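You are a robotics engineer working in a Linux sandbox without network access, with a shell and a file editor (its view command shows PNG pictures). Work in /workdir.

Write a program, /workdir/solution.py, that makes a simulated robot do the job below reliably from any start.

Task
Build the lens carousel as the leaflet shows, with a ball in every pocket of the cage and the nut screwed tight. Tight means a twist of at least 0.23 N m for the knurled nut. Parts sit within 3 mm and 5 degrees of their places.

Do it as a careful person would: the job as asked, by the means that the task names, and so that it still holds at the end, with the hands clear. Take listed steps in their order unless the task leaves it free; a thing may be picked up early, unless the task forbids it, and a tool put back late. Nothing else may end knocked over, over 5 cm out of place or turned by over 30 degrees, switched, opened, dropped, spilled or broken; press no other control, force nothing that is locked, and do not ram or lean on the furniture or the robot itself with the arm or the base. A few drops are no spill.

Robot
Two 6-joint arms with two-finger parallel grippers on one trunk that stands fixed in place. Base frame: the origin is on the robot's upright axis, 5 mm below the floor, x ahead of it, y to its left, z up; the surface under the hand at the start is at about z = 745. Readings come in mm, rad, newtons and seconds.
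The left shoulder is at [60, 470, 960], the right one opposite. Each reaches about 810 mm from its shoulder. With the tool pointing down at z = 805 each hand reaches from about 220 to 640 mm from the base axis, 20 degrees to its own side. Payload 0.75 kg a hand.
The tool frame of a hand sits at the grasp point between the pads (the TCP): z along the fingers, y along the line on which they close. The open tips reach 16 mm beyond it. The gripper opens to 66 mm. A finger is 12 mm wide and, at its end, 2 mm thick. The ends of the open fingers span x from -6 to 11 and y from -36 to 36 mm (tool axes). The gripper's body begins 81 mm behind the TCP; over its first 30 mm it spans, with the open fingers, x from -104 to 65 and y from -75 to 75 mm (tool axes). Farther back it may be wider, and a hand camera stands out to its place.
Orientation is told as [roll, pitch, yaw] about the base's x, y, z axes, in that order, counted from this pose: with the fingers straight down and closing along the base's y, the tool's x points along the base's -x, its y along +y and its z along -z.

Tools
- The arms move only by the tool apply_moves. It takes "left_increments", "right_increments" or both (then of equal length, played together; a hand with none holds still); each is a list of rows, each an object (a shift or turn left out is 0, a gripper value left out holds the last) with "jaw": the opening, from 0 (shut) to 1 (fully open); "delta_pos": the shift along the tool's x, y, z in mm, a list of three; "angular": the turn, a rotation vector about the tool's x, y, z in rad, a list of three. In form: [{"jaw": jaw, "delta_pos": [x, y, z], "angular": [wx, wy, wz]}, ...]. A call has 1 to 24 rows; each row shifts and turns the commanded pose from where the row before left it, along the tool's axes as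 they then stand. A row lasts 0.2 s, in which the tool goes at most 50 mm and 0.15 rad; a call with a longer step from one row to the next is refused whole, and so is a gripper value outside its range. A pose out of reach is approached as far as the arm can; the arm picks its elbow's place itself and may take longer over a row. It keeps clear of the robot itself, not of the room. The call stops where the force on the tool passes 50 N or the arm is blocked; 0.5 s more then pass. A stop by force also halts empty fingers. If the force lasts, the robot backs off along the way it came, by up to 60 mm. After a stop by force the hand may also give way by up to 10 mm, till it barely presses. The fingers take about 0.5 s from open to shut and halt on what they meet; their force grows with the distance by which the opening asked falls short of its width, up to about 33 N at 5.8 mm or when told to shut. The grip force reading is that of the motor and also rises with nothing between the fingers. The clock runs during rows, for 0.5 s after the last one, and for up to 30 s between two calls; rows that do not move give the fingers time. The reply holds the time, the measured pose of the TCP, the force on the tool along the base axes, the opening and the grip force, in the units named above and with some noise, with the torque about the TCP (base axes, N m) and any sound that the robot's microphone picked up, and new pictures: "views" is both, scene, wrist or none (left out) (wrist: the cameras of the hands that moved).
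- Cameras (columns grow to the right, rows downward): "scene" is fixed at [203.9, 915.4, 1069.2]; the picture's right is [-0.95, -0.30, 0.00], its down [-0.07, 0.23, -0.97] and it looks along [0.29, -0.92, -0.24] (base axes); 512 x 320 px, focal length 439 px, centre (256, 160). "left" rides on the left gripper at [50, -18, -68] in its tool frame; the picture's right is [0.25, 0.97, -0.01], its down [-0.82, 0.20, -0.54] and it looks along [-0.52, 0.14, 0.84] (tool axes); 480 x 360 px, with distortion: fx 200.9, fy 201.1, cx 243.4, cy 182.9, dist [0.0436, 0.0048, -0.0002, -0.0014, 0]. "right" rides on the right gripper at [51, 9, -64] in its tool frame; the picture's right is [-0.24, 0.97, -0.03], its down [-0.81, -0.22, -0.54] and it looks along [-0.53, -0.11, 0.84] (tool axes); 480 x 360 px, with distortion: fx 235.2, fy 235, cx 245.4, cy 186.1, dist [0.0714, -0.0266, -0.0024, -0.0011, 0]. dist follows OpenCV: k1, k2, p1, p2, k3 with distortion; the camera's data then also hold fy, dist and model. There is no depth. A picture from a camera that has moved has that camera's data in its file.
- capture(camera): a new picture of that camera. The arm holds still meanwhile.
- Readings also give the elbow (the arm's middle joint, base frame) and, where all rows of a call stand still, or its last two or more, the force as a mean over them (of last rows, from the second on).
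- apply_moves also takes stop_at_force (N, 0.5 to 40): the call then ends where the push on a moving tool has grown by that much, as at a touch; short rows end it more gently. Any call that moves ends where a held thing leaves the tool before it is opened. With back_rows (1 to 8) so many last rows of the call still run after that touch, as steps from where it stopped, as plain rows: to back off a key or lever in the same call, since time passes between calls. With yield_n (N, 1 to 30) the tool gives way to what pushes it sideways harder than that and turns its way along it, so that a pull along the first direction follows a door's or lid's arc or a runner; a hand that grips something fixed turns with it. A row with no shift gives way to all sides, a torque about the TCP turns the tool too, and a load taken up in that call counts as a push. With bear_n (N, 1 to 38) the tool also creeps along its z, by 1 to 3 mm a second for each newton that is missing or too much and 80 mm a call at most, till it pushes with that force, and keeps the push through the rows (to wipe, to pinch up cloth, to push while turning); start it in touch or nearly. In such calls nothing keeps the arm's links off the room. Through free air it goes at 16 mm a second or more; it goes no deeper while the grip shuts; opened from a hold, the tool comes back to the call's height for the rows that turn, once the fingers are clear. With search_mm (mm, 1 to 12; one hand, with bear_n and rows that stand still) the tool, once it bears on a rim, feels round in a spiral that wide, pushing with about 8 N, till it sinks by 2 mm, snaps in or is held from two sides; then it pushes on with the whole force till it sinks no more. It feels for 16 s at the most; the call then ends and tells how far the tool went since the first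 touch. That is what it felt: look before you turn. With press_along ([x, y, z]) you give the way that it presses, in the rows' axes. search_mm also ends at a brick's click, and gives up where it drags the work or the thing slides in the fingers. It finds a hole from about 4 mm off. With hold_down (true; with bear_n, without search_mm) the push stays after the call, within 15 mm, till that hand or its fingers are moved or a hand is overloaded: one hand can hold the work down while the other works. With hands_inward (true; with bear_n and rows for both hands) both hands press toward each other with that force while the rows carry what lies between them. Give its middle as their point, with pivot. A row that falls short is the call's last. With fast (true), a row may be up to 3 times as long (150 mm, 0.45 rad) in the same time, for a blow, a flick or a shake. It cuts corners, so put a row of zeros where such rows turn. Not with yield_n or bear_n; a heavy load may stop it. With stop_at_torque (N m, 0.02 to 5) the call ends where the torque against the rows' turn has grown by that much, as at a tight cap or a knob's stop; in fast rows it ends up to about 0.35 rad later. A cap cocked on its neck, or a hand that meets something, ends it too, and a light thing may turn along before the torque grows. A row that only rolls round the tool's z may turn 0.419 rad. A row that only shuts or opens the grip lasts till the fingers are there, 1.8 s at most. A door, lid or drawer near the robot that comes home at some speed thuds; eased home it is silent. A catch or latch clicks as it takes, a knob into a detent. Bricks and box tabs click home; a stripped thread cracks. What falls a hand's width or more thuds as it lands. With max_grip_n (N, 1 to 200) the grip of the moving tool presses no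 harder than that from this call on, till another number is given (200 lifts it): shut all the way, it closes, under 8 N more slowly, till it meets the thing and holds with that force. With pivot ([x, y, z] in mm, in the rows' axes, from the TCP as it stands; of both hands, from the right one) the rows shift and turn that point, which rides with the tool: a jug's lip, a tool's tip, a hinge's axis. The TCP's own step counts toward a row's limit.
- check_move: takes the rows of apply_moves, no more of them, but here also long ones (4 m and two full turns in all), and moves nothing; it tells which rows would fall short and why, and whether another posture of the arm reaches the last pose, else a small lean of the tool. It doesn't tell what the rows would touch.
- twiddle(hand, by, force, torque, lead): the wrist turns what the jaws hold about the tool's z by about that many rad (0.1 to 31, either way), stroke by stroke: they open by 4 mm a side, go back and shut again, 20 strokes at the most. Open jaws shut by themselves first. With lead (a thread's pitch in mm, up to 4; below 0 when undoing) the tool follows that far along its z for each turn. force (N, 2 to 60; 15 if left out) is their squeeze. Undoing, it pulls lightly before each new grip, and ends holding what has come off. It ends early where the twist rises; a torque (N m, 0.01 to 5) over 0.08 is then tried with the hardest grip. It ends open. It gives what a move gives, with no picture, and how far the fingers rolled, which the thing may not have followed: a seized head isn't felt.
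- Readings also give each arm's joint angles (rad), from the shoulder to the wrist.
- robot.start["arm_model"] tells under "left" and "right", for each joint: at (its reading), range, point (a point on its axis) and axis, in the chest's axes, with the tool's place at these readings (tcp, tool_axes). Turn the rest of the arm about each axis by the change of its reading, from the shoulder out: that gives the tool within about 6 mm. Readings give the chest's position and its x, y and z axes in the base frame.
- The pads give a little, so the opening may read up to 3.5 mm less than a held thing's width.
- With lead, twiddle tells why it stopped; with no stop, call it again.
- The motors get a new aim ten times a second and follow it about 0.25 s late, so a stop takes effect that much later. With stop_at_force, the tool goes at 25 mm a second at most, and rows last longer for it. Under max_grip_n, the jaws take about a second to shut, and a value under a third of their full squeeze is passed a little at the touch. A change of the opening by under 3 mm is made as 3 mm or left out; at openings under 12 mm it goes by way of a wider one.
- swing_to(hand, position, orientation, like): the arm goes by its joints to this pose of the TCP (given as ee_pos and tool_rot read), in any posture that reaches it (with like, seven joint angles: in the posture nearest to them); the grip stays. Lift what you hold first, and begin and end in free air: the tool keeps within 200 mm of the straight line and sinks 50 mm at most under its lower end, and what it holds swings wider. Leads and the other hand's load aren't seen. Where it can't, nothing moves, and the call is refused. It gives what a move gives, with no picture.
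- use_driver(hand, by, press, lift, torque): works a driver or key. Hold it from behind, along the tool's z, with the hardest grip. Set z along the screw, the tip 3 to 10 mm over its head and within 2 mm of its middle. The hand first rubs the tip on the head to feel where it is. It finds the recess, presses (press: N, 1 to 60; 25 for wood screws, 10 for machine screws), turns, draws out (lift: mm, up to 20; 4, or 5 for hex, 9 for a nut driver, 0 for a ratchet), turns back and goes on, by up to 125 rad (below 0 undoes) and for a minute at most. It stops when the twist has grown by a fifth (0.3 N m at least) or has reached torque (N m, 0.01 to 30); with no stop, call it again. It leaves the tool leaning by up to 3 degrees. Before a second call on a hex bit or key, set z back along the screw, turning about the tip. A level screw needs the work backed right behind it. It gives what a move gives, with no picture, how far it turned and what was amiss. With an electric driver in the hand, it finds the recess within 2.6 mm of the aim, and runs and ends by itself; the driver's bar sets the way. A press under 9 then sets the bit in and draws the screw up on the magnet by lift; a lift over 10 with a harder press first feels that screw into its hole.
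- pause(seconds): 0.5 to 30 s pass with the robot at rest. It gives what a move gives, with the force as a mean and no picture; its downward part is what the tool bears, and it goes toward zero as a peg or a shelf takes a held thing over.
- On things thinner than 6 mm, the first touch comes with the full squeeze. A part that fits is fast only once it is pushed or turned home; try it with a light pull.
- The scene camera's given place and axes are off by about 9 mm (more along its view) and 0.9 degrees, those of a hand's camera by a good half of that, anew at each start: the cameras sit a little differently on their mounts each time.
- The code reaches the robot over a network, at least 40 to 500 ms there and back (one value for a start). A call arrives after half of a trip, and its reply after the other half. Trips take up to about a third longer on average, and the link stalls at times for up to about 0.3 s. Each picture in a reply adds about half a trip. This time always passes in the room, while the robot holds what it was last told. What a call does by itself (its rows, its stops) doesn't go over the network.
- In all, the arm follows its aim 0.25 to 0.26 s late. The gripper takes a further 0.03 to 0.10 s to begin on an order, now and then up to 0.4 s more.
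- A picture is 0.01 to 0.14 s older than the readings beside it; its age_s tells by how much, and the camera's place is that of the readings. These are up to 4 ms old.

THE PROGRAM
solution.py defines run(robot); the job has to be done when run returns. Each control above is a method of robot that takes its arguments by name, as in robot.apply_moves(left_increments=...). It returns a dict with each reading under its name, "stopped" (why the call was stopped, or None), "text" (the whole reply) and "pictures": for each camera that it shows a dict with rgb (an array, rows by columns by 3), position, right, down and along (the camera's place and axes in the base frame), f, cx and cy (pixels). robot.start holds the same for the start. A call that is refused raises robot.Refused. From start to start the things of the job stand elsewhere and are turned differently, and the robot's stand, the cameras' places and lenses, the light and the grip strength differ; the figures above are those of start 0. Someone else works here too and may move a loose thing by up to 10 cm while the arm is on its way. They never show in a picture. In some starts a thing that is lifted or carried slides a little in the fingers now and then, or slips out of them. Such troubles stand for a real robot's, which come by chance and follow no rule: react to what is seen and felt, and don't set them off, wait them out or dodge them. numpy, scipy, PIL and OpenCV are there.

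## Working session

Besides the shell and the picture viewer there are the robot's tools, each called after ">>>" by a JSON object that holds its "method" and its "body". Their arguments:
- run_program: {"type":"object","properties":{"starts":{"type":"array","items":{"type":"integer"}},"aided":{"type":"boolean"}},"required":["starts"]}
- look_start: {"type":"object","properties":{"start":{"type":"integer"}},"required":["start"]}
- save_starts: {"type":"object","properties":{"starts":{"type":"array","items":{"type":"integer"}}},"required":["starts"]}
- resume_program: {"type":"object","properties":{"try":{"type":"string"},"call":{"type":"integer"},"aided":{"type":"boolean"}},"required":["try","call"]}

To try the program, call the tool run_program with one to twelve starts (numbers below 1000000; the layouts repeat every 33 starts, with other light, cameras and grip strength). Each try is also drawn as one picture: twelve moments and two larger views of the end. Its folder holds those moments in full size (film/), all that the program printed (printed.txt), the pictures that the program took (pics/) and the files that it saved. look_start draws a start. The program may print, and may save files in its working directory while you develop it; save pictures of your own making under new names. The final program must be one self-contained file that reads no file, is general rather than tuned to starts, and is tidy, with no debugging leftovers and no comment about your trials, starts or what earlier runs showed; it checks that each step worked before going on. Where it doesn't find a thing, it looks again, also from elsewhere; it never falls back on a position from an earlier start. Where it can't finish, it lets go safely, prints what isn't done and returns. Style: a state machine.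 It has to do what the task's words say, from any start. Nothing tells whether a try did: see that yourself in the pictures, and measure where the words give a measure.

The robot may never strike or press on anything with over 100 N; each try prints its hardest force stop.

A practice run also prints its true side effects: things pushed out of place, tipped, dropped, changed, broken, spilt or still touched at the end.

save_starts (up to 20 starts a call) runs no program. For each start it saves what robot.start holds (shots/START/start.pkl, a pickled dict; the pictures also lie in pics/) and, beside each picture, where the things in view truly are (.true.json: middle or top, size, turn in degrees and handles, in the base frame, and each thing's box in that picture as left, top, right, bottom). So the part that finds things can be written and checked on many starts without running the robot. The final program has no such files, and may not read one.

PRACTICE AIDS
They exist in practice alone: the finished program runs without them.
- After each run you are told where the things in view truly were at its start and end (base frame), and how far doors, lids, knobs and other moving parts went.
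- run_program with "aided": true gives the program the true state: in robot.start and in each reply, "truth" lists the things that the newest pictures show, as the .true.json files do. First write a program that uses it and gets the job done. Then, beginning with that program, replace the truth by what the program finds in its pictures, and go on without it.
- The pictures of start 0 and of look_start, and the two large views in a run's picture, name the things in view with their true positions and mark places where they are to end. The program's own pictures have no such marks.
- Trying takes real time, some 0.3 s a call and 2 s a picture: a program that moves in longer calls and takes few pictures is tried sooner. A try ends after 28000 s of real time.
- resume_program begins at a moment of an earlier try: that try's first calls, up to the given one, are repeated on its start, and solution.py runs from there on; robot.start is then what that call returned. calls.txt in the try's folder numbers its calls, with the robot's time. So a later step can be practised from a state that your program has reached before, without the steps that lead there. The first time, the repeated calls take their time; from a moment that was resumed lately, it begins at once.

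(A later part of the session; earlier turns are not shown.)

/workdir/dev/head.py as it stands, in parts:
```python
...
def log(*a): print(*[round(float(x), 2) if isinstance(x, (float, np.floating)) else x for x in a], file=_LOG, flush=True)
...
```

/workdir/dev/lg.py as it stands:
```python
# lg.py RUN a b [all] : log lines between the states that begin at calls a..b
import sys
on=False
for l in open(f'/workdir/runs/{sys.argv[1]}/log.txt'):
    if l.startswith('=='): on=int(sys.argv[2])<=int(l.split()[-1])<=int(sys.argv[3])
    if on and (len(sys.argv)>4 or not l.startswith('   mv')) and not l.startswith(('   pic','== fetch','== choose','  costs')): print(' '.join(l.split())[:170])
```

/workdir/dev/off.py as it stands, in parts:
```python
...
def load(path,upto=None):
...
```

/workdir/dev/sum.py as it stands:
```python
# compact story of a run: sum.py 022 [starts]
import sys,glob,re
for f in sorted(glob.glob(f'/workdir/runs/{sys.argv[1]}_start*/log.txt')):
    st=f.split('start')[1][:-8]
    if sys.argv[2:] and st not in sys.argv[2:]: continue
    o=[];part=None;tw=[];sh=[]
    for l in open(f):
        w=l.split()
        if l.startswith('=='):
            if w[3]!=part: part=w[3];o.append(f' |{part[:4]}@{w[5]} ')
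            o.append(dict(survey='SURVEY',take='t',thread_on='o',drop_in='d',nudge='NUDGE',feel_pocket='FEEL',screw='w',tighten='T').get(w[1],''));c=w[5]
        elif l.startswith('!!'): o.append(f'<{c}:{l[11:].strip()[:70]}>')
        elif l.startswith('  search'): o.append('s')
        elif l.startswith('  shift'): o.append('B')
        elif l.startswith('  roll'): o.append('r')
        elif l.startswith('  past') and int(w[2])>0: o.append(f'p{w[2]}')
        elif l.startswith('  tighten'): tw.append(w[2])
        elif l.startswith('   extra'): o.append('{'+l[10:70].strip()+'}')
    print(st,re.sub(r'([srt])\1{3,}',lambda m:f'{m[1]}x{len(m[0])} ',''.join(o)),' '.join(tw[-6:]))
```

>>> {"method": "run_program", "body": {"starts": [84,82,73,74,75,76,77,78,79,80], "aided": true}}

```text
start 84: the program ran to its end; ended at 1676 s after 966 calls; force stops 0; side effects: none; picture: runs/028_start84/film.png
truly, at the start (base frame, mm): spindle base middle [490.0, 14.0, 789.0], turned -72.0 degrees; grooved race middle [548.0, -190.0, 767.0], turned 119.0 degrees; bronze bush middle [656.0, -328.0, 769.0], turned -97.0 degrees; ball cage middle [574.0, -324.0, 763.0], turned -25.0 degrees; steel ball middle [236.0, 379.0, 764.0], turned 159.0 degrees; steel ball middle [303.0, 340.0, 764.0], turned -12.0 degrees; steel ball middle [290.0, 382.0, 764.0], turned 33.0 degrees; steel ball middle [280.0, 229.0, 769.0], turned -78.0 degrees; steel ball middle [410.0, 209.0, 764.0], turned 122.0 degrees; steel ball middle [356.0, 144.0, 764.0], turned 151.0 degrees; steel ball middle [590.0, 329.0, 756.0], turned 145.0 degrees; steel ball middle [334.0, 179.0, 764.0], turned -103.0 degrees; steel ball middle [499.0, 124.0, 756.0], turned -135.0 degrees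; thrust disc middle [414.0, -220.0, 762.0], turned -93.0 degrees; acacia platter middle [399.0, 307.0, 769.0], turned -160.0 degrees; brass washer middle [479.0, -381.0, 765.0], turned 101.0 degrees
truly, at the end (base frame, mm): spindle base middle [439.0, 55.0, 789.0], turned -49.0 degrees; grooved race middle [440.0, 56.0, 767.0], turned 154.0 degrees; acacia platter middle [439.0, 55.0, 799.0], turned 173.0 degrees; brass washer middle [439.0, 55.0, 814.0], turned 140.0 degrees; knurled nut middle [439.0, 55.0, 824.0], turned 3.0 degrees; platter board middle [379.0, 281.0, 756.0], turned -77.0 degrees; bearing board middle [490.0, -273.0, 759.0], turned -77.0 degrees
The carousel is built and the nut is tight.

start 82: the program ran to its end; ended at 1100 s after 762 calls; force stops 0; side effects: none; picture: runs/028_start82/film.png
truly, at the start (base frame, mm): spindle base middle [522.0, 19.0, 782.0], turned -83.0 degrees; grooved race middle [527.0, -189.0, 761.0], turned -84.0 degrees; bronze bush middle [368.0, -320.0, 771.0], turned 112.0 degrees; ball cage middle [585.0, -336.0, 756.0], turned -100.0 degrees; steel ball middle [347.0, 391.0, 758.0], turned 91.0 degrees; steel ball middle [358.0, 338.0, 758.0], turned 155.0 degrees; steel ball middle [363.0, 278.0, 758.0], turned -55.0 degrees; steel ball middle [347.0, 244.0, 762.0], turned -86.0 degrees; steel ball middle [355.0, 185.0, 758.0], turned -111.0 degrees; steel ball middle [395.0, 165.0, 762.0], turned -86.0 degrees; steel ball middle [552.0, 194.0, 758.0], turned -84.0 degrees; steel ball middle [587.0, 226.0, 758.0], turned 66.0 degrees; steel ball middle [342.0, 133.0, 749.0], turned -85.0 degrees; thrust disc middle [390.0, -186.0, 756.0], turned -149.0 degrees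; acacia platter middle [476.0, 304.0, 763.0], turned -40.0 degrees; brass washer middle [416.0, -357.0, 758.0], turned 75.0 degrees
truly, at the end (base frame, mm): spindle base middle [406.0, 55.0, 782.0], turned -163.0 degrees; grooved race middle [406.0, 55.0, 761.0], turned -127.0 degrees; ball cage middle [406.0, 55.0, 770.0], turned -144.0 degrees; acacia platter middle [405.0, 55.0, 792.0], turned -152.0 degrees; brass washer middle [406.0, 55.0, 808.0], turned -14.0 degrees; knurled nut middle [406.0, 55.0, 817.0], turned 135.0 degrees; platter board middle [452.0, 281.0, 750.0], turned -86.0 degrees; bearing board middle [456.0, -255.0, 753.0], turned -90.0 degrees
The carousel is built and the nut is tight.

start 73: the program ran to its end; ended at 1049 s after 676 calls; force stops 0; side effects: none; picture: runs/028_start73/film.png
truly, at the start (base frame, mm): spindle base middle [419.0, 118.0, 787.0], turned -99.0 degrees; grooved race middle [470.0, -68.0, 765.0], turned -88.0 degrees; bronze bush middle [328.0, -206.0, 776.0], turned 109.0 degrees; ball cage middle [579.0, -259.0, 760.0], turned -2.0 degrees; steel ball middle [384.0, 496.0, 762.0], turned 109.0 degrees; steel ball middle [553.0, 335.0, 762.0], turned -115.0 degrees; steel ball middle [323.0, 441.0, 762.0], turned 2.0 degrees; steel ball middle [339.0, 362.0, 762.0], turned 141.0 degrees; steel ball middle [304.0, 305.0, 762.0], turned 54.0 degrees; steel ball middle [371.0, 285.0, 762.0], turned -19.0 degrees; steel ball middle [487.0, 279.0, 762.0], turned -142.0 degrees; steel ball middle [437.0, 250.0, 762.0], turned -7.0 degrees; steel ball middle [547.0, 281.0, 762.0], turned 104.0 degrees; thrust disc middle [340.0, -113.0, 759.0], turned 123.0 degrees; acacia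 platter middle [452.0, 406.0, 767.0], turned -64.0 degrees; brass washer middle [425.0, -277.0, 762.0], turned -67.0 degrees
truly, at the end (base frame, mm): spindle base middle [411.0, 125.0, 787.0], turned -103.0 degrees; grooved race middle [411.0, 126.0, 765.0], turned -42.0 degrees; ball cage middle [410.0, 126.0, 775.0], turned 43.0 degrees; acacia platter middle [411.0, 126.0, 798.0], turned -102.0 degrees; brass washer middle [411.0, 125.0, 815.0], turned -103.0 degrees; knurled nut middle [411.0, 125.0, 825.0], turned -98.0 degrees; platter board middle [423.0, 387.0, 753.0], turned -97.0 degrees; bearing board middle [430.0, -158.0, 756.0], turned -72.0 degrees
The carousel is built and the nut is tight.

start 74: the program ran to its end; ended at 895 s after 700 calls; force stops 0; side effects: none; picture: runs/028_start74/film.png
truly, at the start (base frame, mm): spindle base middle [429.0, 242.0, 791.0], turned -87.0 degrees; grooved race middle [498.0, 36.0, 769.0], turned -96.0 degrees; bronze bush middle [278.0, -69.0, 771.0], turned 54.0 degrees; ball cage middle [558.0, -137.0, 765.0], turned 46.0 degrees; steel ball middle [285.0, 508.0, 766.0], turned 17.0 degrees; steel ball middle [279.0, 472.0, 766.0], turned 0.0 degrees; steel ball middle [502.0, 462.0, 766.0], turned -168.0 degrees; steel ball middle [416.0, 378.0, 772.0], turned 5.0 degrees; steel ball middle [290.0, 435.0, 766.0], turned -6.0 degrees; steel ball middle [277.0, 374.0, 766.0], turned 45.0 degrees; steel ball middle [317.0, 351.0, 766.0], turned -92.0 degrees; steel ball middle [501.0, 395.0, 766.0], turned -163.0 degrees; steel ball middle [363.0, 372.0, 772.0], turned -89.0 degrees; thrust disc middle [360.0, 26.0, 764.0], turned -21.0 degrees; acacia platter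 middle [395.0, 505.0, 771.0], turned -142.0 degrees; brass washer middle [400.0, -142.0, 767.0], turned -107.0 degrees
truly, at the end (base frame, mm): spindle base middle [298.0, 199.0, 791.0], turned -89.0 degrees; grooved race middle [297.0, 199.0, 769.0], turned -143.0 degrees; ball cage middle [297.0, 199.0, 779.0], turned 102.0 degrees; acacia platter middle [297.0, 200.0, 801.0], turned 100.0 degrees; brass washer middle [298.0, 199.0, 816.0], turned -125.0 degrees; knurled nut middle [298.0, 199.0, 825.0], turned 26.0 degrees; platter board middle [371.0, 484.0, 758.0], turned -90.0 degrees
The carousel is built and the nut is tight.

start 75: the program ran to its end; ended at 1024 s after 720 calls; force stops 0; side effects: none; picture: runs/028_start75/film.png
truly, at the start (base frame, mm): spindle base middle [515.0, 72.0, 790.0], turned -80.0 degrees; grooved race middle [559.0, -153.0, 768.0], turned 85.0 degrees; bronze bush middle [353.0, -200.0, 779.0], turned 69.0 degrees; ball cage middle [427.0, -116.0, 763.0], turned -112.0 degrees; steel ball middle [334.0, 421.0, 765.0], turned -90.0 degrees; steel ball middle [357.0, 405.0, 765.0], turned 68.0 degrees; steel ball middle [345.0, 324.0, 765.0], turned -68.0 degrees; steel ball middle [341.0, 258.0, 771.0], turned -27.0 degrees; steel ball middle [598.0, 248.0, 765.0], turned 133.0 degrees; steel ball middle [563.0, 255.0, 765.0], turned -23.0 degrees; steel ball middle [475.0, 210.0, 765.0], turned 107.0 degrees; steel ball middle [624.0, 318.0, 755.0], turned 157.0 degrees; steel ball middle [593.0, 376.0, 765.0], turned -22.0 degrees; thrust disc middle [570.0, -344.0, 762.0], turned 6.0 degrees; acacia platter middle [480.0, 359.0, 770.0], turned -40.0 degrees; brass washer middle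 [407.0, -300.0, 765.0], turned -120.0 degrees
truly, at the end (base frame, mm): spindle base middle [428.0, 68.0, 790.0], turned -87.0 degrees; grooved race middle [428.0, 68.0, 768.0], turned 75.0 degrees; ball cage middle [428.0, 68.0, 778.0], turned -117.0 degrees; acacia platter middle [427.0, 68.0, 801.0], turned -88.0 degrees; brass washer middle [429.0, 68.0, 818.0], turned -153.0 degrees; knurled nut middle [428.0, 68.0, 828.0], turned -49.0 degrees; platter board middle [455.0, 336.0, 756.0], turned -88.0 degrees; bearing board middle [476.0, -205.0, 759.0], turned -105.0 degrees
The carousel is built and the nut is tight.

start 76: the program ran to its end; ended at 955 s after 691 calls; force stops 0; side effects: none; picture: runs/028_start76/film.png
truly, at the start (base frame, mm): spindle base middle [433.0, 92.0, 779.0], turned -85.0 degrees; grooved race middle [484.0, -109.0, 756.0], turned 91.0 degrees; bronze bush middle [296.0, -315.0, 767.0], turned -61.0 degrees; ball cage middle [549.0, -293.0, 752.0], turned 27.0 degrees; steel ball middle [304.0, 450.0, 758.0], turned -92.0 degrees; steel ball middle [287.0, 393.0, 753.0], turned 30.0 degrees; steel ball middle [291.0, 276.0, 753.0], turned 50.0 degrees; steel ball middle [312.0, 232.0, 753.0], turned -159.0 degrees; steel ball middle [331.0, 305.0, 753.0], turned -98.0 degrees; steel ball middle [548.0, 228.0, 753.0], turned -12.0 degrees; steel ball middle [379.0, 242.0, 753.0], turned 176.0 degrees; steel ball middle [319.0, 346.0, 753.0], turned 46.0 degrees; steel ball middle [487.0, 245.0, 753.0], turned -28.0 degrees; thrust disc middle [343.0, -119.0, 751.0], turned 40.0 degrees; acacia platter middle [441.0, 356.0, 758.0], turned -70.0 degrees; brass washer middle [382.0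, -298.0, 754.0], turned 97.0 degrees
truly, at the end (base frame, mm): spindle base middle [434.0, 90.0, 779.0], turned -85.0 degrees; grooved race middle [434.0, 91.0, 756.0], turned 73.0 degrees; ball cage middle [434.0, 91.0, 766.0], turned 87.0 degrees; acacia platter middle [434.0, 89.0, 789.0], turned -98.0 degrees; brass washer middle [434.0, 91.0, 806.0], turned 79.0 degrees; knurled nut middle [434.0, 90.0, 815.0], turned 46.0 degrees; platter board middle [414.0, 335.0, 744.0], turned -92.0 degrees; bearing board middle [417.0, -185.0, 747.0], turned -87.0 degrees
The carousel is built and the nut is tight.

start 77: the program ran to its end; ended at 1308 s after 760 calls; force stops 0; side effects: none; picture: runs/028_start77/film.png
truly, at the start (base frame, mm): spindle base middle [480.0, 181.0, 777.0], turned -103.0 degrees; grooved race middle [571.0, -16.0, 757.0], turned -108.0 degrees; bronze bush middle [381.0, -169.0, 767.0], turned 59.0 degrees; ball cage middle [541.0, -142.0, 752.0], turned -174.0 degrees; steel ball middle [315.0, 554.0, 758.0], turned -85.0 degrees; steel ball middle [319.0, 511.0, 758.0], turned -85.0 degrees; steel ball middle [587.0, 337.0, 745.0], turned -100.0 degrees; steel ball middle [396.0, 586.0, 754.0], turned 125.0 degrees; steel ball middle [460.0, 368.0, 754.0], turned -72.0 degrees; steel ball middle [345.0, 334.0, 754.0], turned 14.0 degrees; steel ball middle [428.0, 360.0, 759.0], turned 47.0 degrees; steel ball middle [524.0, 361.0, 759.0], turned 80.0 degrees; steel ball middle [579.0, 408.0, 745.0], turned -54.0 degrees; thrust disc middle [445.0, 15.0, 752.0], turned 74.0 degrees; acacia platter middle [450.0, 485.0, 758.0], turned -29.0 degrees; brass washer middle [434.0, -152.0, 754.0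], turned -92.0 degrees
truly, at the end (base frame, mm): spindle base middle [368.0, 181.0, 777.0], turned -98.0 degrees; grooved race middle [367.0, 181.0, 757.0], turned -78.0 degrees; ball cage middle [367.0, 181.0, 766.0], turned -109.0 degrees; acacia platter middle [368.0, 182.0, 787.0], turned -79.0 degrees; brass washer middle [368.0, 181.0, 802.0], turned -100.0 degrees; knurled nut middle [368.0, 181.0, 811.0], turned -91.0 degrees; platter board middle [429.0, 462.0, 746.0], turned -85.0 degrees
The carousel is built and the nut is tight.

start 78: the program ran to its end; ended at 921 s after 657 calls; force stops 0; side effects: none; picture: runs/028_start78/film.png
truly, at the start (base frame, mm): spindle base middle [485.0, 40.0, 788.0], turned -163.0 degrees; grooved race middle [557.0, -165.0, 766.0], turned -60.0 degrees; bronze bush middle [445.0, -284.0, 777.0], turned -130.0 degrees; ball cage middle [684.0, -296.0, 758.0], turned 45.0 degrees; steel ball middle [256.0, 390.0, 767.0], turned -77.0 degrees; steel ball middle [537.0, 227.0, 763.0], turned 29.0 degrees; steel ball middle [276.0, 299.0, 767.0], turned -77.0 degrees; steel ball middle [385.0, 193.0, 763.0], turned -3.0 degrees; steel ball middle [266.0, 344.0, 767.0], turned -178.0 degrees; steel ball middle [521.0, 337.0, 763.0], turned 42.0 degrees; steel ball middle [527.0, 278.0, 763.0], turned 122.0 degrees; steel ball middle [431.0, 202.0, 763.0], turned -174.0 degrees; steel ball middle [500.0, 195.0, 763.0], turned 20.0 degrees; thrust disc middle [426.0, -191.0, 760.0], turned -165.0 degrees; acacia platter middle [409.0, 335.0, 767.0], turned 64.0 degrees; brass washer middle [490.0, -359.0, 763.0], turned -95.0 degrees
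truly, at the end (base frame, mm): spindle base middle [391.0, 47.0, 788.0], turned -161.0 degrees; grooved race middle [391.0, 47.0, 766.0], turned -77.0 degrees; ball cage middle [391.0, 48.0, 775.0], turned 89.0 degrees; acacia platter middle [391.0, 48.0, 798.0], turned 35.0 degrees; brass washer middle [391.0, 47.0, 814.0], turned -96.0 degrees; knurled nut middle [391.0, 47.0, 824.0], turned -53.0 degrees; platter board middle [388.0, 308.0, 754.0], turned -77.0 degrees; bearing board middle [506.0, -247.0, 757.0], turned -78.0 degrees
The carousel is built and the nut is tight.

start 79: the program ran to its end; ended at 1161 s after 685 calls; force stops 0; side effects: none; picture: runs/028_start79/film.png
truly, at the start (base frame, mm): spindle base middle [436.0, 65.0, 791.0], turned -95.0 degrees; grooved race middle [482.0, -136.0, 768.0], turned -103.0 degrees; bronze bush middle [303.0, -331.0, 779.0], turned -5.0 degrees; ball cage middle [520.0, -347.0, 763.0], turned -58.0 degrees; steel ball middle [313.0, 425.0, 765.0], turned 74.0 degrees; steel ball middle [309.0, 372.0, 765.0], turned -112.0 degrees; steel ball middle [470.0, 242.0, 765.0], turned 98.0 degrees; steel ball middle [335.0, 460.0, 765.0], turned -149.0 degrees; steel ball middle [274.0, 277.0, 765.0], turned 74.0 degrees; steel ball middle [424.0, 266.0, 765.0], turned -30.0 degrees; steel ball middle [370.0, 223.0, 765.0], turned -123.0 degrees; steel ball middle [302.0, 224.0, 765.0], turned -19.0 degrees; steel ball middle [509.0, 232.0, 765.0], turned -16.0 degrees; thrust disc middle [335.0, -121.0, 762.0], turned 32.0 degrees; acacia platter middle [527.0, 412.0, 770.0], turned -83.0 degrees; brass washer middle [350.0, -308.0, 765.0], turned 105.0 degrees
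truly, at the end (base frame, mm): spindle base middle [432.0, 65.0, 791.0], turned -97.0 degrees; grooved race middle [433.0, 64.0, 768.0], turned -124.0 degrees; ball cage middle [433.0, 65.0, 778.0], turned 5.0 degrees; acacia platter middle [433.0, 64.0, 802.0], turned -122.0 degrees; brass washer middle [433.0, 65.0, 819.0], turned 75.0 degrees; knurled nut middle [432.0, 65.0, 829.0], turned -116.0 degrees; platter board middle [409.0, 329.0, 756.0], turned -91.0 degrees; bearing board middle [395.0, -191.0, 759.0], turned -96.0 degrees
The carousel is built and the nut is tight.

start 80: the program ran to its end; ended at 939 s after 723 calls; force stops 0; side effects: none; picture: runs/028_start80/film.png
truly, at the start (base frame, mm): spindle base middle [476.0, -14.0, 784.0], turned -100.0 degrees; grooved race middle [517.0, -196.0, 761.0], turned -75.0 degrees; bronze bush middle [375.0, -341.0, 773.0], turned -40.0 degrees; ball cage middle [533.0, -344.0, 757.0], turned 11.0 degrees; steel ball middle [398.0, 355.0, 758.0], turned 148.0 degrees; steel ball middle [544.0, 122.0, 758.0], turned 80.0 degrees; steel ball middle [390.0, 297.0, 758.0], turned 179.0 degrees; steel ball middle [619.0, 242.0, 758.0], turned 95.0 degrees; steel ball middle [421.0, 160.0, 758.0], turned 11.0 degrees; steel ball middle [573.0, 187.0, 758.0], turned 100.0 degrees; steel ball middle [413.0, 403.0, 758.0], turned -23.0 degrees; steel ball middle [476.0, 153.0, 758.0], turned 11.0 degrees; steel ball middle [351.0, 149.0, 758.0], turned -177.0 degrees; thrust disc middle [374.0, -209.0, 756.0], turned -38.0 degrees; acacia platter middle [508.0, 283.0, 763.0], turned 163.0 degrees; brass washer middle [421.0, -392.0, 759.0], turned 109.0 degrees
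truly, at the end (base frame, mm): spindle base middle [402.0, -31.0, 784.0], turned -103.0 degrees; grooved race middle [403.0, -31.0, 761.0], turned -87.0 degrees; bronze bush middle [402.0, -30.0, 788.0], turned -11.0 degrees; ball cage middle [403.0, -31.0, 771.0], turned 48.0 degrees; acacia platter middle [403.0, -31.0, 796.0], turned 125.0 degrees; brass washer middle [402.0, -31.0, 812.0], turned 136.0 degrees; knurled nut middle [402.0, -31.0, 823.0], turned -160.0 degrees; bearing board middle [450.0, -278.0, 752.0], turned -85.0 degrees; platter board middle [481.0, 261.0, 749.0], turned -92.0 degrees
The carousel is built and the nut is tight.
```

```bash
cd /workdir; python dev/sum.py 028; cat dev/head.py
```

```text
73  |None@1 SURVEY |race@39 toNUDGE |bush@92 to |cage@130 to |ball@168 tdtdtdtdtdtdtdtdtssstd |disc@429 to |plat@462 to |wash@491 to |nut@524 top1 |[]@558 wwrx7 wT 0.22 0.39 0.38 0.43 0.43
74  |None@1 SURVEY |race@39 BtoNUDGE |bush@104 to |cage@140 to |ball@180 tdtdtdtdtdtdtdtdtd |disc@405 to |plat@436 t<436:stopped in row 4 (left hand): the held thing left the tool; the comman>sto |wash@490 t<490:the left hand cannot get there>to |nut@540 to |[]@573 wrx8 wT 0.34 0.41 0.41 0.45 0.46 0.46
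75  |None@1 SURVEY |race@39 Bto |bush@98 to |cage@129 to |ball@160 tdtdtdtdtdtdtdtdssstd |disc@426 to |plat@464 to |wash@501 to |nut@533 to<547:stopped in row 8 (right hand): the held thing left the tool; the comma>stop3 |[]@596 wwrx7 wT 0.29 0.31 0.32 0.39 0.4 0.41
76  |None@1 SURVEY |race@39 to |bush@81 to |cage@111 to |ball@146 tdtdtdtdtdtdtdtdsststd |disc@403 to |plat@439 to |wash@471 top11 |nut@514 top1 |[]@547 wwrx8 wT 0.41 0.38 0.44 0.45 0.44 0.45
77  |None@1 SURVEY |race@39 Bto |bush@93 to |cage@128 top1 |ball@169 tdtdtdtdtdtdtdssstdtssstsx5 td |disc@456 to |plat@488 to |wash@517 to |nut@549 to |[]@585 wrx7 wT 0.25 0.27 0.3 0.31 0.34 0.39
78  |None@1 SURVEY |race@39 to |bush@88 to |cage@117 to |ball@152 tdtdtdtdtdtdtdtdssstd |disc@402 to |plat@439 to |wash@478 top1 |nut@511 to |[]@540 wwrx7 wT 0.3 0.32 0.39 0.35 0.41 0.42
79  |None@1 SURVEY |race@39 to |bush@83 to |cage@108 to |ball@138 tdtdtdtdtdtdtdtdtd |disc@376 to<388:stopped in row 3 (left hand): the held thing left the tool; the comman>sto |plat@442 to<453:stopped in row 5 (left hand): the held thing left the tool; the comman>sto |wash@499 top1 |nut@532 tsto |[]@573 wwrx7 wT 0.11 0.34 0.43 0.4 0.44
80  |None@1 SURVEY |race@39 Bto |bush@93 to |cage@123 top1 |ball@158 tdtdtdtdtdtdstdssstdsx5 td |disc@452 to |plat@490 to |wash@531 top1 |nut@565 to |[]@596 wrx7 wT 0.26 0.33 0.38 0.41 0.42 0.46
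82  |None@1 SURVEY |race@39 Bto |bush@97 to |cage@125 to |ball@161 tdttdtdtdtdtdtdsstsstdsstsstd |disc@453 top1 |plat@489 top1 |wash@530 to |nut@563 top2 |[]@599 wwrx7 wT 0.4 0.48 0.41 0.41 0.43 0.46
84  |None@1 SURVEY |race@39 B<43:stopped in row 9 (left hand): the held thing left the tool; the comman>Bt<82:stopped in row 3 (right hand): the held thing left the tool; the comma>stoNUDGE |bush@159 sssto |cage@204 to |ball@239 tdtdtdtdtdtdtdsx4 tssstdssstsstsx4 tstd |disc@559 t<564:stopped in row 4 (right hand): the held thing left the tool; the comma>stop1 |plat@628 to |wash@663 top3 |nut@699 to |[]@729 wwrx8 wT 0.33 0.33 -0.03 0.15 0.22 0.31


import pickle as _pk, time as _tm
np.set_printoptions(precision=1, suppress=True, linewidth=200, legacy="1.25")
_LOG = open('log.txt', 'w'); _CALLS = []; _T = {}
def log(*a): print(*[round(float(x), 2) if isinstance(x, (float, np.floating)) else x for x in a], file=_LOG, flush=True)
def truth(n): return [(*map(int, t['centre'][:2]), int(t['foot_top_z'][0]) if t['tilt'] < 3 else int(t['centre'][2]), t['tilt'], int(t['yaw'])) for t in _T.get('t', []) if t['name'].endswith(n)]
class _Spy:
    def __init__(s, r): s._r = r; s.start = r.start; s.Refused = r.Refused; _CALLS.append(('start', {}, r.start))
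    def __getattr__(s, n):
        def f(**k):
            o = getattr(s._r, n)(**k); _CALLS.append((n, k, {a: b for a, b in o.items() if a != 'text'}))
            if o.get('truth'): _T['t'] = o['truth']
            x = {a: b for a, b in o.items() if not a.startswith(('left_', 'right_', 'chest', 't', 'pict', 'stop')) and 'joints allow' not in a and b}
            if x: log('   extra', x)
            if n == 'capture': log('   pic', len(_CALLS) - 1)
            return o
        return f
_run = run
def run(robot):
    t = _tm.time()
    try: _run(_Spy(robot))
    finally:
        log('real', _tm.time() - t, 'cpu', _tm.process_time()); _pk.dump(_CALLS, open('log.pkl', 'wb'))
```

```bash
cd /workdir && python dev/lg.py 028_start74 488 515 a | cut -c1-200 | head -24; grep "tighten" runs/028_start84/log.txt | cut -c1-100 | awk '{printf "%s %s | ", $2,$3}'; echo; grep "seat? nut\|  roll" runs/028_start80/log.txt | cut -c1-160; python - <<'E'
import pickle
for r in ('028_start80','028_start84'):
  L=pickle.load(open(f'/workdir/runs/{r}/log.pkl','rb'))
  for n,k,o in L[::-1]:
    if o.get('truth') and o.get('pictures'):
        for t in o['truth']:
            if 'ball' not in t['name']: print(t['name'],t['centre'],t['size'],t['foot_top_z'],t['tilt'],t['yaw'])
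        break
E
```

```text
== take left washer 624.9 490
mv l [391.1 -74.7 801.3] e [-0. 3.1 -9.3] trim [-0.1 -2.4 4. ] F [-3.8, 5.9, -0.9] 66.0
mv l [ 342.7 -101.3 801.3] e [-3. -1.9 -5.9] trim [-0. -4.5 9.6] F [-0.7, -0.9, -1.4] 66.0
close washer [ 394.7 -143.6 762.1] d [-3.5 1.4 0. ] 0.0 0.53 lead 0.71 [(397, -139, 765, 0, -108)]
plan 0.71 [-107.2 56. 100. ]
mv l [ 396.5 -146.9 791.2] e [ 2.9 1.3 -0.4] trim [ 2.1 -3.2 13.8] F [0.9, -0.7, 0.9] 39.8
mv l [ 396.5 -146.9 785. ] e [ 1.2 0.2 -0.1] trim [ 0. -4.1 14.1] F [0.1, 0.6, 1.1] 39.8
mv l [ 396.5 -146.9 773. ] e [ 1.7 1.6 -0.5] trim [-0.8 -4.3 14.2] F [0.5, -0.4, 2.1] 39.8
mv l [ 396.5 -146.9 773. ] e [ 0.1 1.8 -1.2] trim [-1.4 -4.8 14.4] F [-3.8, 6.4, 1.2] 39.8
mv l [ 396.5 -146.9 773. ] e [-1. 1.1 -1.4] trim [-1.4 -5.4 14.8] F [-1.3, 3.3, 0.2] 39.8
mv l [ 396.5 -146.9 762.6] e [ 0.2 -1.1 3.6] trim [-1.1 -5.8 15.3] F [-0.8, 2.6, 1.8] 39.8
!! TROUBLE the left hand cannot get there
== recover left washer 637.4 501
mv l [ 395.6 -145.9 849.2] e [-0. -0.3 -6.2] trim [-1.2 -5.4 15.3] F [1.5, -1.1, -1.6] 51.9
== inspect left washer 640.2 503
mv l [262.5 192.7 860. ] e [-0.6 -5.8 15.3] trim [-1.2 -5.2 19.6] F [1.7, -2.0, -1.5] 66.0
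mv l [307.7 232.1 860. ] e [ 0. -0.4 8.4] trim [-0.8 -1.1 14. ] F [0.7, 0.0, 1.3] 66.0
stack [301.3 194.6 748.1] moved [ 0.7 -0. -1.1] 0.75 [(302, 196, 750, 0, -86)]
seat? washer [ 1.8 -1.4 4.3] 0.0 0.24 0.24 [(397, -139, 765, 0, -108)]
== take left washer 647.0 508
mv l [379.2 -73.4 801.5] e [-1.8 4.8 -3.9] trim [-0.8 -0.9 8.4] F [-3.7, 6.5, 0.7] 66.0
mv l [337.2 -94.1 801.5] e [-2.3 0.2 -3.3] trim [ 0.5 -4.2 11.2] F [-3.5, 8.0, 0.6] 66.0
close washer [ 393.3 -142.6 763.6] d [-1.5 1.1 1.5] 0.0 0.48 lead 0.53 [(397, -139, 765, 0, -108)]
plan 1.06 [-107.3 56. 100. ]
tighten left | 284.31 0.19 | 282.89 0.41 | 280.79 0.38 | 277.99 0.38 | 276.15 0.36 | 273.75 0.42 | 270.69 0.36 | 268.64 0.38 | 266.18 0.37 | 263.73 0.38 | 260.39 0.36 | 257.86 0.35 | 255.18 0.35 | 250.79 0.14 | 249.38 0.22 | 247.05 0.28 | 243.63 0.19 | 241.37 0.18 | 238.6 0.17 | 236.19 0.21 | 234.42 0.22 | 232.49 0.22 | 230.15 0.3 | 228.26 0.33 | 225.65 0.33 | 282.56 -0.03 | 281.76 0.15 | 280.17 0.22 | 279.08 0.31 | 
  seat? nut [-0.3 -0.2  4.9] 0.0 0.73 0.95 []
  roll 2.85 0.03 [403.7 -28.3 822.8] [1.6, 1.3, 5.5]
  roll 2.84 0.02 [403.5 -28.5 823.4] [1.1, 0.7, -0.1]
  roll 2.85 0.06 [403.7 -28.1 822.3] [2.2, 1.1, 6.7]
  roll 2.85 0.06 [403.4 -28.7 820.6] [1.7, 2.5, -0.9]
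  roll 2.86 0.01 [403.3 -29.1 818.4] [1.2, 0.4, 7.9]
  roll 2.85 0.01 [403.9 -28.3 817.3] [-0.2, 0.6, 5.5]
  roll -2.0 -0.34 [406.2 -31.2 816.3] [1.2, 2.5, 4.1]
  seat? nut [ 0.7  0.9 -5.1] 0.0 0.65 0.99 []
spindle base [402.0, -31.0, 784.0] [181.0, 181.0, 89.0] [740.0, 829.0] 0 -103.0
grooved race [403.0, -31.0, 761.0] [119.0, 118.0, 6.0] [758.0, 765.0] 0 -87.0
bronze bush [403.0, -30.0, 788.0] [17.0, 17.0, 46.0] [764.0, 811.0] 0 -11.0
thrust disc [402.0, -30.0, 785.0] [119.0, 119.0, 12.0] [779.0, 792.0] 0 -25.0
acacia platter [403.0, -30.0, 796.0] [181.0, 181.0, 27.0] [782.0, 809.0] 0 125.0
brass washer [402.0, -31.0, 812.0] [30.0, 30.0, 3.0] [811.0, 814.0] 0 136.0
spindle base [440.0, 55.0, 789.0] [166.0, 166.0, 82.0] [748.0, 830.0] 0 -48.0
grooved race [440.0, 55.0, 767.0] [110.0, 108.0, 6.0] [764.0, 770.0] 0 154.0
bronze bush [440.0, 54.0, 792.0] [16.0, 16.0, 43.0] [770.0, 813.0] 0 -68.0
thrust disc [440.0, 54.0, 790.0] [110.0, 110.0, 11.0] [784.0, 795.0] 0 -137.0
acacia platter [440.0, 54.0, 799.0] [166.0, 166.0, 25.0] [786.0, 811.0] 0 177.0
brass washer [440.0, 54.0, 814.0] [27.0, 27.0, 3.0] [813.0, 816.0] 0 141.0
knurled nut [440.0, 55.0, 824.0] [31.0, 30.0, 16.0] [816.0, 831.0] 0 14.0
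platter board [379.0, 281.0, 756.0] [264.0, 264.0, 17.0] [748.0, 764.0] 0 -77.0
```

>>> {"method": "run_program", "body": {"starts": [99,100,101,102,103,104,105,81,85,86], "aided": true}}

```text
start 99: the program ran to its end; ended at 945 s after 724 calls; force stops 0; side effects: none; picture: runs/029_start99/film.png
truly, at the start (base frame, mm): spindle base middle [466.0, 14.0, 787.0], turned 78.0 degrees; grooved race middle [473.0, -181.0, 765.0], turned 76.0 degrees; bronze bush middle [389.0, -264.0, 776.0], turned 3.0 degrees; ball cage middle [518.0, -337.0, 761.0], turned 92.0 degrees; steel ball middle [323.0, 413.0, 767.0], turned -89.0 degrees; steel ball middle [565.0, 304.0, 762.0], turned 21.0 degrees; steel ball middle [325.0, 321.0, 767.0], turned -89.0 degrees; steel ball middle [396.0, 219.0, 762.0], turned 49.0 degrees; steel ball middle [344.0, 364.0, 762.0], turned 147.0 degrees; steel ball middle [554.0, 218.0, 762.0], turned -106.0 degrees; steel ball middle [507.0, 152.0, 753.0], turned 156.0 degrees; steel ball middle [560.0, 181.0, 762.0], turned 85.0 degrees; steel ball middle [332.0, 177.0, 762.0], turned 140.0 degrees; thrust disc middle [343.0, -159.0, 760.0], turned -17.0 degrees; acacia platter middle [460.0, 330.0, 767.0], turned -177.0 degrees; brass washer middle [344.0, -335.0, 763.0], turned 97.0 degrees
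truly, at the end (base frame, mm): spindle base middle [431.0, 53.0, 787.0], turned 77.0 degrees; grooved race middle [431.0, 54.0, 765.0], turned 115.0 degrees; acacia platter middle [431.0, 53.0, 797.0], turned 155.0 degrees; brass washer middle [431.0, 53.0, 813.0], turned 66.0 degrees; knurled nut middle [431.0, 53.0, 822.0], turned 86.0 degrees; platter board middle [436.0, 309.0, 754.0], turned -88.0 degrees; bearing board middle [399.0, -239.0, 757.0], turned -99.0 degrees
The carousel is built and the nut is tight.

start 100: the program ran to its end; ended at 972 s after 700 calls; force stops 0; side effects: none; picture: runs/029_start100/film.png
truly, at the start (base frame, mm): spindle base middle [432.0, 71.0, 788.0], turned -33.0 degrees; grooved race middle [464.0, -134.0, 765.0], turned -96.0 degrees; bronze bush middle [280.0, -207.0, 776.0], turned -78.0 degrees; ball cage middle [318.0, -122.0, 760.0], turned -76.0 degrees; steel ball middle [333.0, 395.0, 762.0], turned -166.0 degrees; steel ball middle [481.0, 252.0, 762.0], turned 3.0 degrees; steel ball middle [568.0, 295.0, 762.0], turned 49.0 degrees; steel ball middle [359.0, 330.0, 762.0], turned 54.0 degrees; steel ball middle [323.0, 296.0, 762.0], turned 21.0 degrees; steel ball middle [374.0, 249.0, 762.0], turned -4.0 degrees; steel ball middle [546.0, 262.0, 762.0], turned 95.0 degrees; steel ball middle [537.0, 224.0, 762.0], turned -75.0 degrees; steel ball middle [449.0, 251.0, 762.0], turned -176.0 degrees; thrust disc middle [449.0, -287.0, 759.0], turned -113.0 degrees; acacia platter middle [463.0, 365.0, 767.0], turned -147.0 degrees; brass washer middle [329.0, -312.0, 762.0], turned -96.0 degrees
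truly, at the end (base frame, mm): spindle base middle [432.0, 71.0, 788.0], turned -33.0 degrees; grooved race middle [432.0, 71.0, 765.0], turned -43.0 degrees; ball cage middle [432.0, 71.0, 775.0], turned -59.0 degrees; acacia platter middle [433.0, 71.0, 799.0], turned -180.0 degrees; brass washer middle [431.0, 71.0, 816.0], turned -116.0 degrees; knurled nut middle [432.0, 71.0, 827.0], turned -1.0 degrees; platter board middle [439.0, 345.0, 752.0], turned -99.0 degrees; bearing board middle [383.0, -204.0, 756.0], turned -96.0 degrees
The carousel is built and the nut is tight.

start 101: the program ran to its end; ended at 1266 s after 823 calls; force stops 0; side effects: none; picture: runs/029_start101/film.png
truly, at the start (base frame, mm): spindle base middle [482.0, 102.0, 776.0], turned -79.0 degrees; grooved race middle [471.0, -108.0, 752.0], turned -93.0 degrees; bronze bush middle [363.0, -235.0, 764.0], turned -111.0 degrees; ball cage middle [471.0, -255.0, 748.0], turned 144.0 degrees; steel ball middle [342.0, 468.0, 749.0], turned -117.0 degrees; steel ball middle [478.0, 256.0, 749.0], turned -35.0 degrees; steel ball middle [602.0, 263.0, 740.0], turned -155.0 degrees; steel ball middle [579.0, 372.0, 749.0], turned -147.0 degrees; steel ball middle [306.0, 271.0, 749.0], turned -160.0 degrees; steel ball middle [334.0, 224.0, 749.0], turned -90.0 degrees; steel ball middle [573.0, 277.0, 749.0], turned -98.0 degrees; steel ball middle [419.0, 252.0, 749.0], turned 154.0 degrees; steel ball middle [385.0, 252.0, 749.0], turned 51.0 degrees; thrust disc middle [324.0, -107.0, 747.0], turned -175.0 degrees; acacia platter middle [473.0, 382.0, 754.0], turned -89.0 degrees; brass washer middle [357.0, -294.0, 750.0], turned 62.0 degrees
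truly, at the end (base frame, mm): spindle base middle [476.0, 103.0, 776.0], turned -89.0 degrees; grooved race middle [476.0, 103.0, 753.0], turned -133.0 degrees; ball cage middle [476.0, 103.0, 763.0], turned -175.0 degrees; acacia platter middle [476.0, 103.0, 787.0], turned -120.0 degrees; brass washer middle [476.0, 103.0, 804.0], turned 19.0 degrees; knurled nut middle [476.0, 103.0, 814.0], turned 105.0 degrees; platter board middle [444.0, 358.0, 740.0], turned -89.0 degrees; bearing board middle [399.0, -180.0, 743.0], turned -89.0 degrees
The carousel is built and the nut is tight.

start 102: the program ran to its end; ended at 1061 s after 733 calls; force stops 0; side effects: none; picture: runs/029_start102/film.png
truly, at the start (base frame, mm): spindle base middle [491.0, -1.0, 792.0], turned -42.0 degrees; grooved race middle [503.0, -212.0, 769.0], turned 112.0 degrees; bronze bush middle [288.0, -279.0, 781.0], turned 93.0 degrees; ball cage middle [553.0, -420.0, 765.0], turned -12.0 degrees; steel ball middle [352.0, 418.0, 766.0], turned 60.0 degrees; steel ball middle [386.0, 341.0, 766.0], turned -50.0 degrees; steel ball middle [367.0, 288.0, 766.0], turned 128.0 degrees; steel ball middle [320.0, 172.0, 766.0], turned 137.0 degrees; steel ball middle [365.0, 260.0, 766.0], turned -177.0 degrees; steel ball middle [382.0, 179.0, 766.0], turned 4.0 degrees; steel ball middle [345.0, 221.0, 766.0], turned -139.0 degrees; steel ball middle [520.0, 137.0, 766.0], turned 157.0 degrees; steel ball middle [624.0, 217.0, 757.0], turned -67.0 degrees; thrust disc middle [363.0, -194.0, 764.0], turned 7.0 degrees; acacia platter middle [491.0, 286.0, 771.0], turned -90.0 degrees; brass washer middle [376.0, -380.0, 767.0], turned -75.0 degrees
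truly, at the end (base frame, mm): spindle base middle [378.0, 33.0, 792.0], turned -68.0 degrees; grooved race middle [378.0, 32.0, 769.0], turned 72.0 degrees; ball cage middle [378.0, 33.0, 779.0], turned 42.0 degrees; acacia platter middle [378.0, 33.0, 803.0], turned -125.0 degrees; brass washer middle [377.0, 33.0, 820.0], turned -10.0 degrees; knurled nut middle [378.0, 33.0, 830.0], turned 58.0 degrees; bearing board middle [428.0, -274.0, 760.0], turned -95.0 degrees; platter board middle [461.0, 268.0, 757.0], turned -99.0 degrees
The carousel is built and the nut is tight.

start 103: the program ran to its end; ended at 1184 s after 715 calls; force stops 0; side effects: none; picture: runs/029_start103/film.png
truly, at the start (base frame, mm): spindle base middle [428.0, -30.0, 782.0], turned -87.0 degrees; grooved race middle [438.0, -224.0, 760.0], turned 79.0 degrees; bronze bush middle [307.0, -267.0, 771.0], turned 121.0 degrees; ball cage middle [422.0, -399.0, 756.0], turned 171.0 degrees; steel ball middle [398.0, 155.0, 758.0], turned 91.0 degrees; steel ball middle [562.0, 79.0, 758.0], turned -178.0 degrees; steel ball middle [360.0, 240.0, 758.0], turned 33.0 degrees; steel ball middle [591.0, 200.0, 758.0], turned 92.0 degrees; steel ball middle [342.0, 136.0, 758.0], turned -36.0 degrees; steel ball middle [428.0, 121.0, 763.0], turned -21.0 degrees; steel ball middle [374.0, 314.0, 762.0], turned -175.0 degrees; steel ball middle [431.0, 222.0, 758.0], turned -41.0 degrees; steel ball middle [364.0, 205.0, 758.0], turned 61.0 degrees; thrust disc middle [317.0, -166.0, 755.0], turned 32.0 degrees; acacia platter middle [549.0, 339.0, 762.0], turned 133.0 degrees; brass washer middle [269.0, -334.0, 758.0], turned -103.0 degrees
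truly, at the end (base frame, mm): spindle base middle [372.0, 21.0, 782.0], turned -88.0 degrees; grooved race middle [372.0, 22.0, 760.0], turned 160.0 degrees; ball cage middle [371.0, 21.0, 770.0], turned -138.0 degrees; acacia platter middle [372.0, 21.0, 792.0], turned 92.0 degrees; brass washer middle [372.0, 22.0, 808.0], turned -79.0 degrees; knurled nut middle [372.0, 21.0, 817.0], turned 26.0 degrees; bearing board middle [348.0, -257.0, 752.0], turned -114.0 degrees; platter board middle [469.0, 231.0, 749.0], turned -102.0 degrees
The carousel is built and the nut is tight.

start 104: the program ran to its end; ended at 1310 s after 772 calls; force stops 0; side effects: none; picture: runs/029_start104/film.png
truly, at the start (base frame, mm): spindle base middle [420.0, 128.0, 784.0], turned -75.0 degrees; grooved race middle [507.0, -56.0, 762.0], turned 76.0 degrees; bronze bush middle [300.0, -242.0, 764.0], turned 152.0 degrees; ball cage middle [518.0, -193.0, 758.0], turned -152.0 degrees; steel ball middle [295.0, 497.0, 759.0], turned 140.0 degrees; steel ball middle [258.0, 454.0, 759.0], turned 65.0 degrees; steel ball middle [298.0, 387.0, 759.0], turned -18.0 degrees; steel ball middle [315.0, 362.0, 759.0], turned -86.0 degrees; steel ball middle [294.0, 293.0, 759.0], turned 155.0 degrees; steel ball middle [526.0, 395.0, 759.0], turned 115.0 degrees; steel ball middle [287.0, 257.0, 759.0], turned -105.0 degrees; steel ball middle [509.0, 330.0, 759.0], turned -49.0 degrees; steel ball middle [418.0, 235.0, 750.0], turned -50.0 degrees; thrust disc middle [372.0, -62.0, 757.0], turned -84.0 degrees; acacia platter middle [413.0, 422.0, 764.0], turned -4.0 degrees; brass washer middle [413.0, -235.0, 760.0], turned -102.0 degrees
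truly, at the end (base frame, mm): spindle base middle [419.0, 128.0, 784.0], turned -75.0 degrees; grooved race middle [419.0, 128.0, 762.0], turned 33.0 degrees; bronze bush middle [300.0, -242.0, 764.0], turned 152.0 degrees; ball cage middle [518.0, -194.0, 758.0], turned -152.0 degrees; steel ball middle [295.0, 497.0, 759.0], turned 140.0 degrees; steel ball middle [258.0, 454.0, 759.0], turned 65.0 degrees; steel ball middle [298.0, 387.0, 759.0], turned -18.0 degrees; steel ball middle [315.0, 362.0, 759.0], turned -86.0 degrees; steel ball middle [294.0, 293.0, 759.0], turned 155.0 degrees; steel ball middle [287.0, 257.0, 759.0], turned -105.0 degrees; steel ball middle [509.0, 330.0, 759.0], turned -49.0 degrees; steel ball middle [418.0, 235.0, 750.0], turned -50.0 degrees; thrust disc middle [374.0, -62.0, 757.0], turned -84.0 degrees; acacia platter middle [413.0, 422.0, 764.0], turned -4.0 degrees; brass washer middle [413.0, -235.0, 760.0], turned -102.0 degrees; knurled nut middle [360.0, -248.0, 759.0], turned -1.0 degrees
Not done: the bush is not in place; the cage is not in place; the ball is not in place; the disc is not in place; the platter is not in place; the washer is not in place; the nut is not in place; the nut is not tight

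start 105: the program ran to its end; ended at 1999 s after 1118 calls; force stops 0; side effects: none; picture: runs/029_start105/film.png
truly, at the start (base frame, mm): spindle base middle [450.0, 158.0, 774.0], turned -90.0 degrees; grooved race middle [494.0, -42.0, 753.0], turned -95.0 degrees; bronze bush middle [309.0, -179.0, 764.0], turned 125.0 degrees; ball cage middle [539.0, -235.0, 749.0], turned -18.0 degrees; steel ball middle [317.0, 513.0, 750.0], turned 149.0 degrees; steel ball middle [347.0, 363.0, 750.0], turned -108.0 degrees; steel ball middle [311.0, 409.0, 750.0], turned 111.0 degrees; steel ball middle [329.0, 383.0, 750.0], turned -2.0 degrees; steel ball middle [338.0, 326.0, 750.0], turned -92.0 degrees; steel ball middle [370.0, 300.0, 750.0], turned -105.0 degrees; steel ball middle [494.0, 345.0, 750.0], turned -21.0 degrees; steel ball middle [453.0, 345.0, 750.0], turned -23.0 degrees; steel ball middle [580.0, 411.0, 742.0], turned 21.0 degrees; thrust disc middle [362.0, -35.0, 748.0], turned 62.0 degrees; acacia platter middle [443.0, 462.0, 755.0], turned -49.0 degrees; brass washer middle [385.0, -204.0, 751.0], turned -73.0 degrees
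truly, at the end (base frame, mm): spindle base middle [365.0, 136.0, 774.0], turned -80.0 degrees; grooved race middle [365.0, 136.0, 753.0], turned -52.0 degrees; ball cage middle [365.0, 137.0, 762.0], turned 31.0 degrees; acacia platter middle [365.0, 137.0, 784.0], turned -93.0 degrees; brass washer middle [365.0, 136.0, 799.0], turned -91.0 degrees; knurled nut middle [365.0, 136.0, 809.0], turned 151.0 degrees; platter board middle [422.0, 436.0, 742.0], turned -82.0 degrees
The carousel is built and the nut is tight.

start 81: the program ran to its end; ended at 1201 s after 704 calls; force stops 0; side effects: none; picture: runs/029_start81/film.png
truly, at the start (base frame, mm): spindle base middle [459.0, 95.0, 775.0], turned -81.0 degrees; grooved race middle [511.0, -96.0, 753.0], turned 67.0 degrees; bronze bush middle [425.0, -201.0, 764.0], turned 131.0 degrees; ball cage middle [508.0, -234.0, 748.0], turned 62.0 degrees; steel ball middle [336.0, 262.0, 750.0], turned -12.0 degrees; steel ball middle [365.0, 433.0, 750.0], turned 172.0 degrees; steel ball middle [331.0, 420.0, 750.0], turned 80.0 degrees; steel ball middle [478.0, 273.0, 750.0], turned 77.0 degrees; steel ball middle [339.0, 307.0, 754.0], turned -94.0 degrees; steel ball middle [569.0, 289.0, 750.0], turned -180.0 degrees; steel ball middle [585.0, 362.0, 750.0], turned 2.0 degrees; steel ball middle [486.0, 243.0, 750.0], turned -15.0 degrees; steel ball middle [594.0, 394.0, 750.0], turned 166.0 degrees; thrust disc middle [373.0, -87.0, 747.0], turned -143.0 degrees; acacia platter middle [485.0, 398.0, 754.0], turned 53.0 degrees; brass washer middle [397.0, -267.0, 750.0], turned 95.0 degrees
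truly, at the end (base frame, mm): spindle base middle [458.0, 102.0, 775.0], turned -94.0 degrees; grooved race middle [459.0, 102.0, 753.0], turned 114.0 degrees; ball cage middle [458.0, 102.0, 762.0], turned 112.0 degrees; acacia platter middle [459.0, 102.0, 786.0], turned 7.0 degrees; brass washer middle [458.0, 102.0, 802.0], turned 66.0 degrees; knurled nut middle [458.0, 102.0, 811.0], turned -62.0 degrees; platter board middle [453.0, 378.0, 741.0], turned -95.0 degrees; bearing board middle [439.0, -159.0, 744.0], turned -92.0 degrees
The carousel is built and the nut is tight.

start 85: the program ran to its end; ended at 914 s after 662 calls; force stops 0; side effects: none; picture: runs/029_start85/film.png
truly, at the start (base frame, mm): spindle base middle [460.0, 116.0, 793.0], turned -85.0 degrees; grooved race middle [477.0, -69.0, 770.0], turned 81.0 degrees; bronze bush middle [394.0, -190.0, 781.0], turned -175.0 degrees; ball cage middle [554.0, -242.0, 765.0], turned -39.0 degrees; steel ball middle [337.0, 515.0, 772.0], turned -93.0 degrees; steel ball middle [336.0, 296.0, 767.0], turned 175.0 degrees; steel ball middle [519.0, 260.0, 767.0], turned -20.0 degrees; steel ball middle [363.0, 386.0, 767.0], turned -31.0 degrees; steel ball middle [322.0, 346.0, 767.0], turned -65.0 degrees; steel ball middle [339.0, 466.0, 773.0], turned 144.0 degrees; steel ball middle [439.0, 238.0, 758.0], turned -71.0 degrees; steel ball middle [570.0, 315.0, 767.0], turned -118.0 degrees; steel ball middle [462.0, 294.0, 767.0], turned 32.0 degrees; thrust disc middle [339.0, -71.0, 765.0], turned -162.0 degrees; acacia platter middle [473.0, 417.0, 772.0], turned 139.0 degrees; brass washer middle [377.0, -252.0, 767.0], turned 118.0 degrees
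truly, at the end (base frame, mm): spindle base middle [457.0, 120.0, 793.0], turned -92.0 degrees; grooved race middle [456.0, 120.0, 770.0], turned 134.0 degrees; ball cage middle [456.0, 120.0, 780.0], turned 11.0 degrees; acacia platter middle [457.0, 120.0, 804.0], turned 99.0 degrees; brass washer middle [457.0, 120.0, 820.0], turned 97.0 degrees; knurled nut middle [457.0, 120.0, 830.0], turned 114.0 degrees; platter board middle [446.0, 396.0, 758.0], turned -93.0 degrees
The carousel is built and the nut is tight.

start 86: the program ran to its end; ended at 1220 s after 828 calls; force stops 0; side effects: none; picture: runs/029_start86/film.png
truly, at the start (base frame, mm): spindle base middle [501.0, 70.0, 778.0], turned -96.0 degrees; grooved race middle [551.0, -127.0, 756.0], turned -79.0 degrees; bronze bush middle [485.0, -206.0, 767.0], turned 19.0 degrees; ball cage middle [658.0, -268.0, 750.0], turned 42.0 degrees; steel ball middle [294.0, 268.0, 753.0], turned 102.0 degrees; steel ball middle [286.0, 236.0, 759.0], turned -9.0 degrees; steel ball middle [335.0, 157.0, 753.0], turned -158.0 degrees; steel ball middle [241.0, 377.0, 759.0], turned 88.0 degrees; steel ball middle [271.0, 201.0, 753.0], turned -44.0 degrees; steel ball middle [441.0, 233.0, 753.0], turned -119.0 degrees; steel ball middle [532.0, 222.0, 753.0], turned 104.0 degrees; steel ball middle [399.0, 188.0, 758.0], turned 165.0 degrees; steel ball middle [439.0, 190.0, 753.0], turned -164.0 degrees; thrust disc middle [415.0, -155.0, 751.0], turned 145.0 degrees; acacia platter middle [395.0, 330.0, 758.0], turned 129.0 degrees; brass washer middle [478.0, -322.0, 754.0], turned 84.0 degrees
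truly, at the end (base frame, mm): spindle base middle [434.0, 73.0, 778.0], turned -97.0 degrees; grooved race middle [433.0, 73.0, 756.0], turned -64.0 degrees; ball cage middle [433.0, 74.0, 766.0], turned 78.0 degrees; acacia platter middle [433.0, 73.0, 789.0], turned 101.0 degrees; brass washer middle [434.0, 73.0, 804.0], turned 48.0 degrees; knurled nut middle [434.0, 73.0, 814.0], turned -177.0 degrees; platter board middle [378.0, 303.0, 745.0], turned -72.0 degrees; bearing board middle [495.0, -211.0, 748.0], turned -78.0 degrees
The carousel is built and the nut is tight.
```

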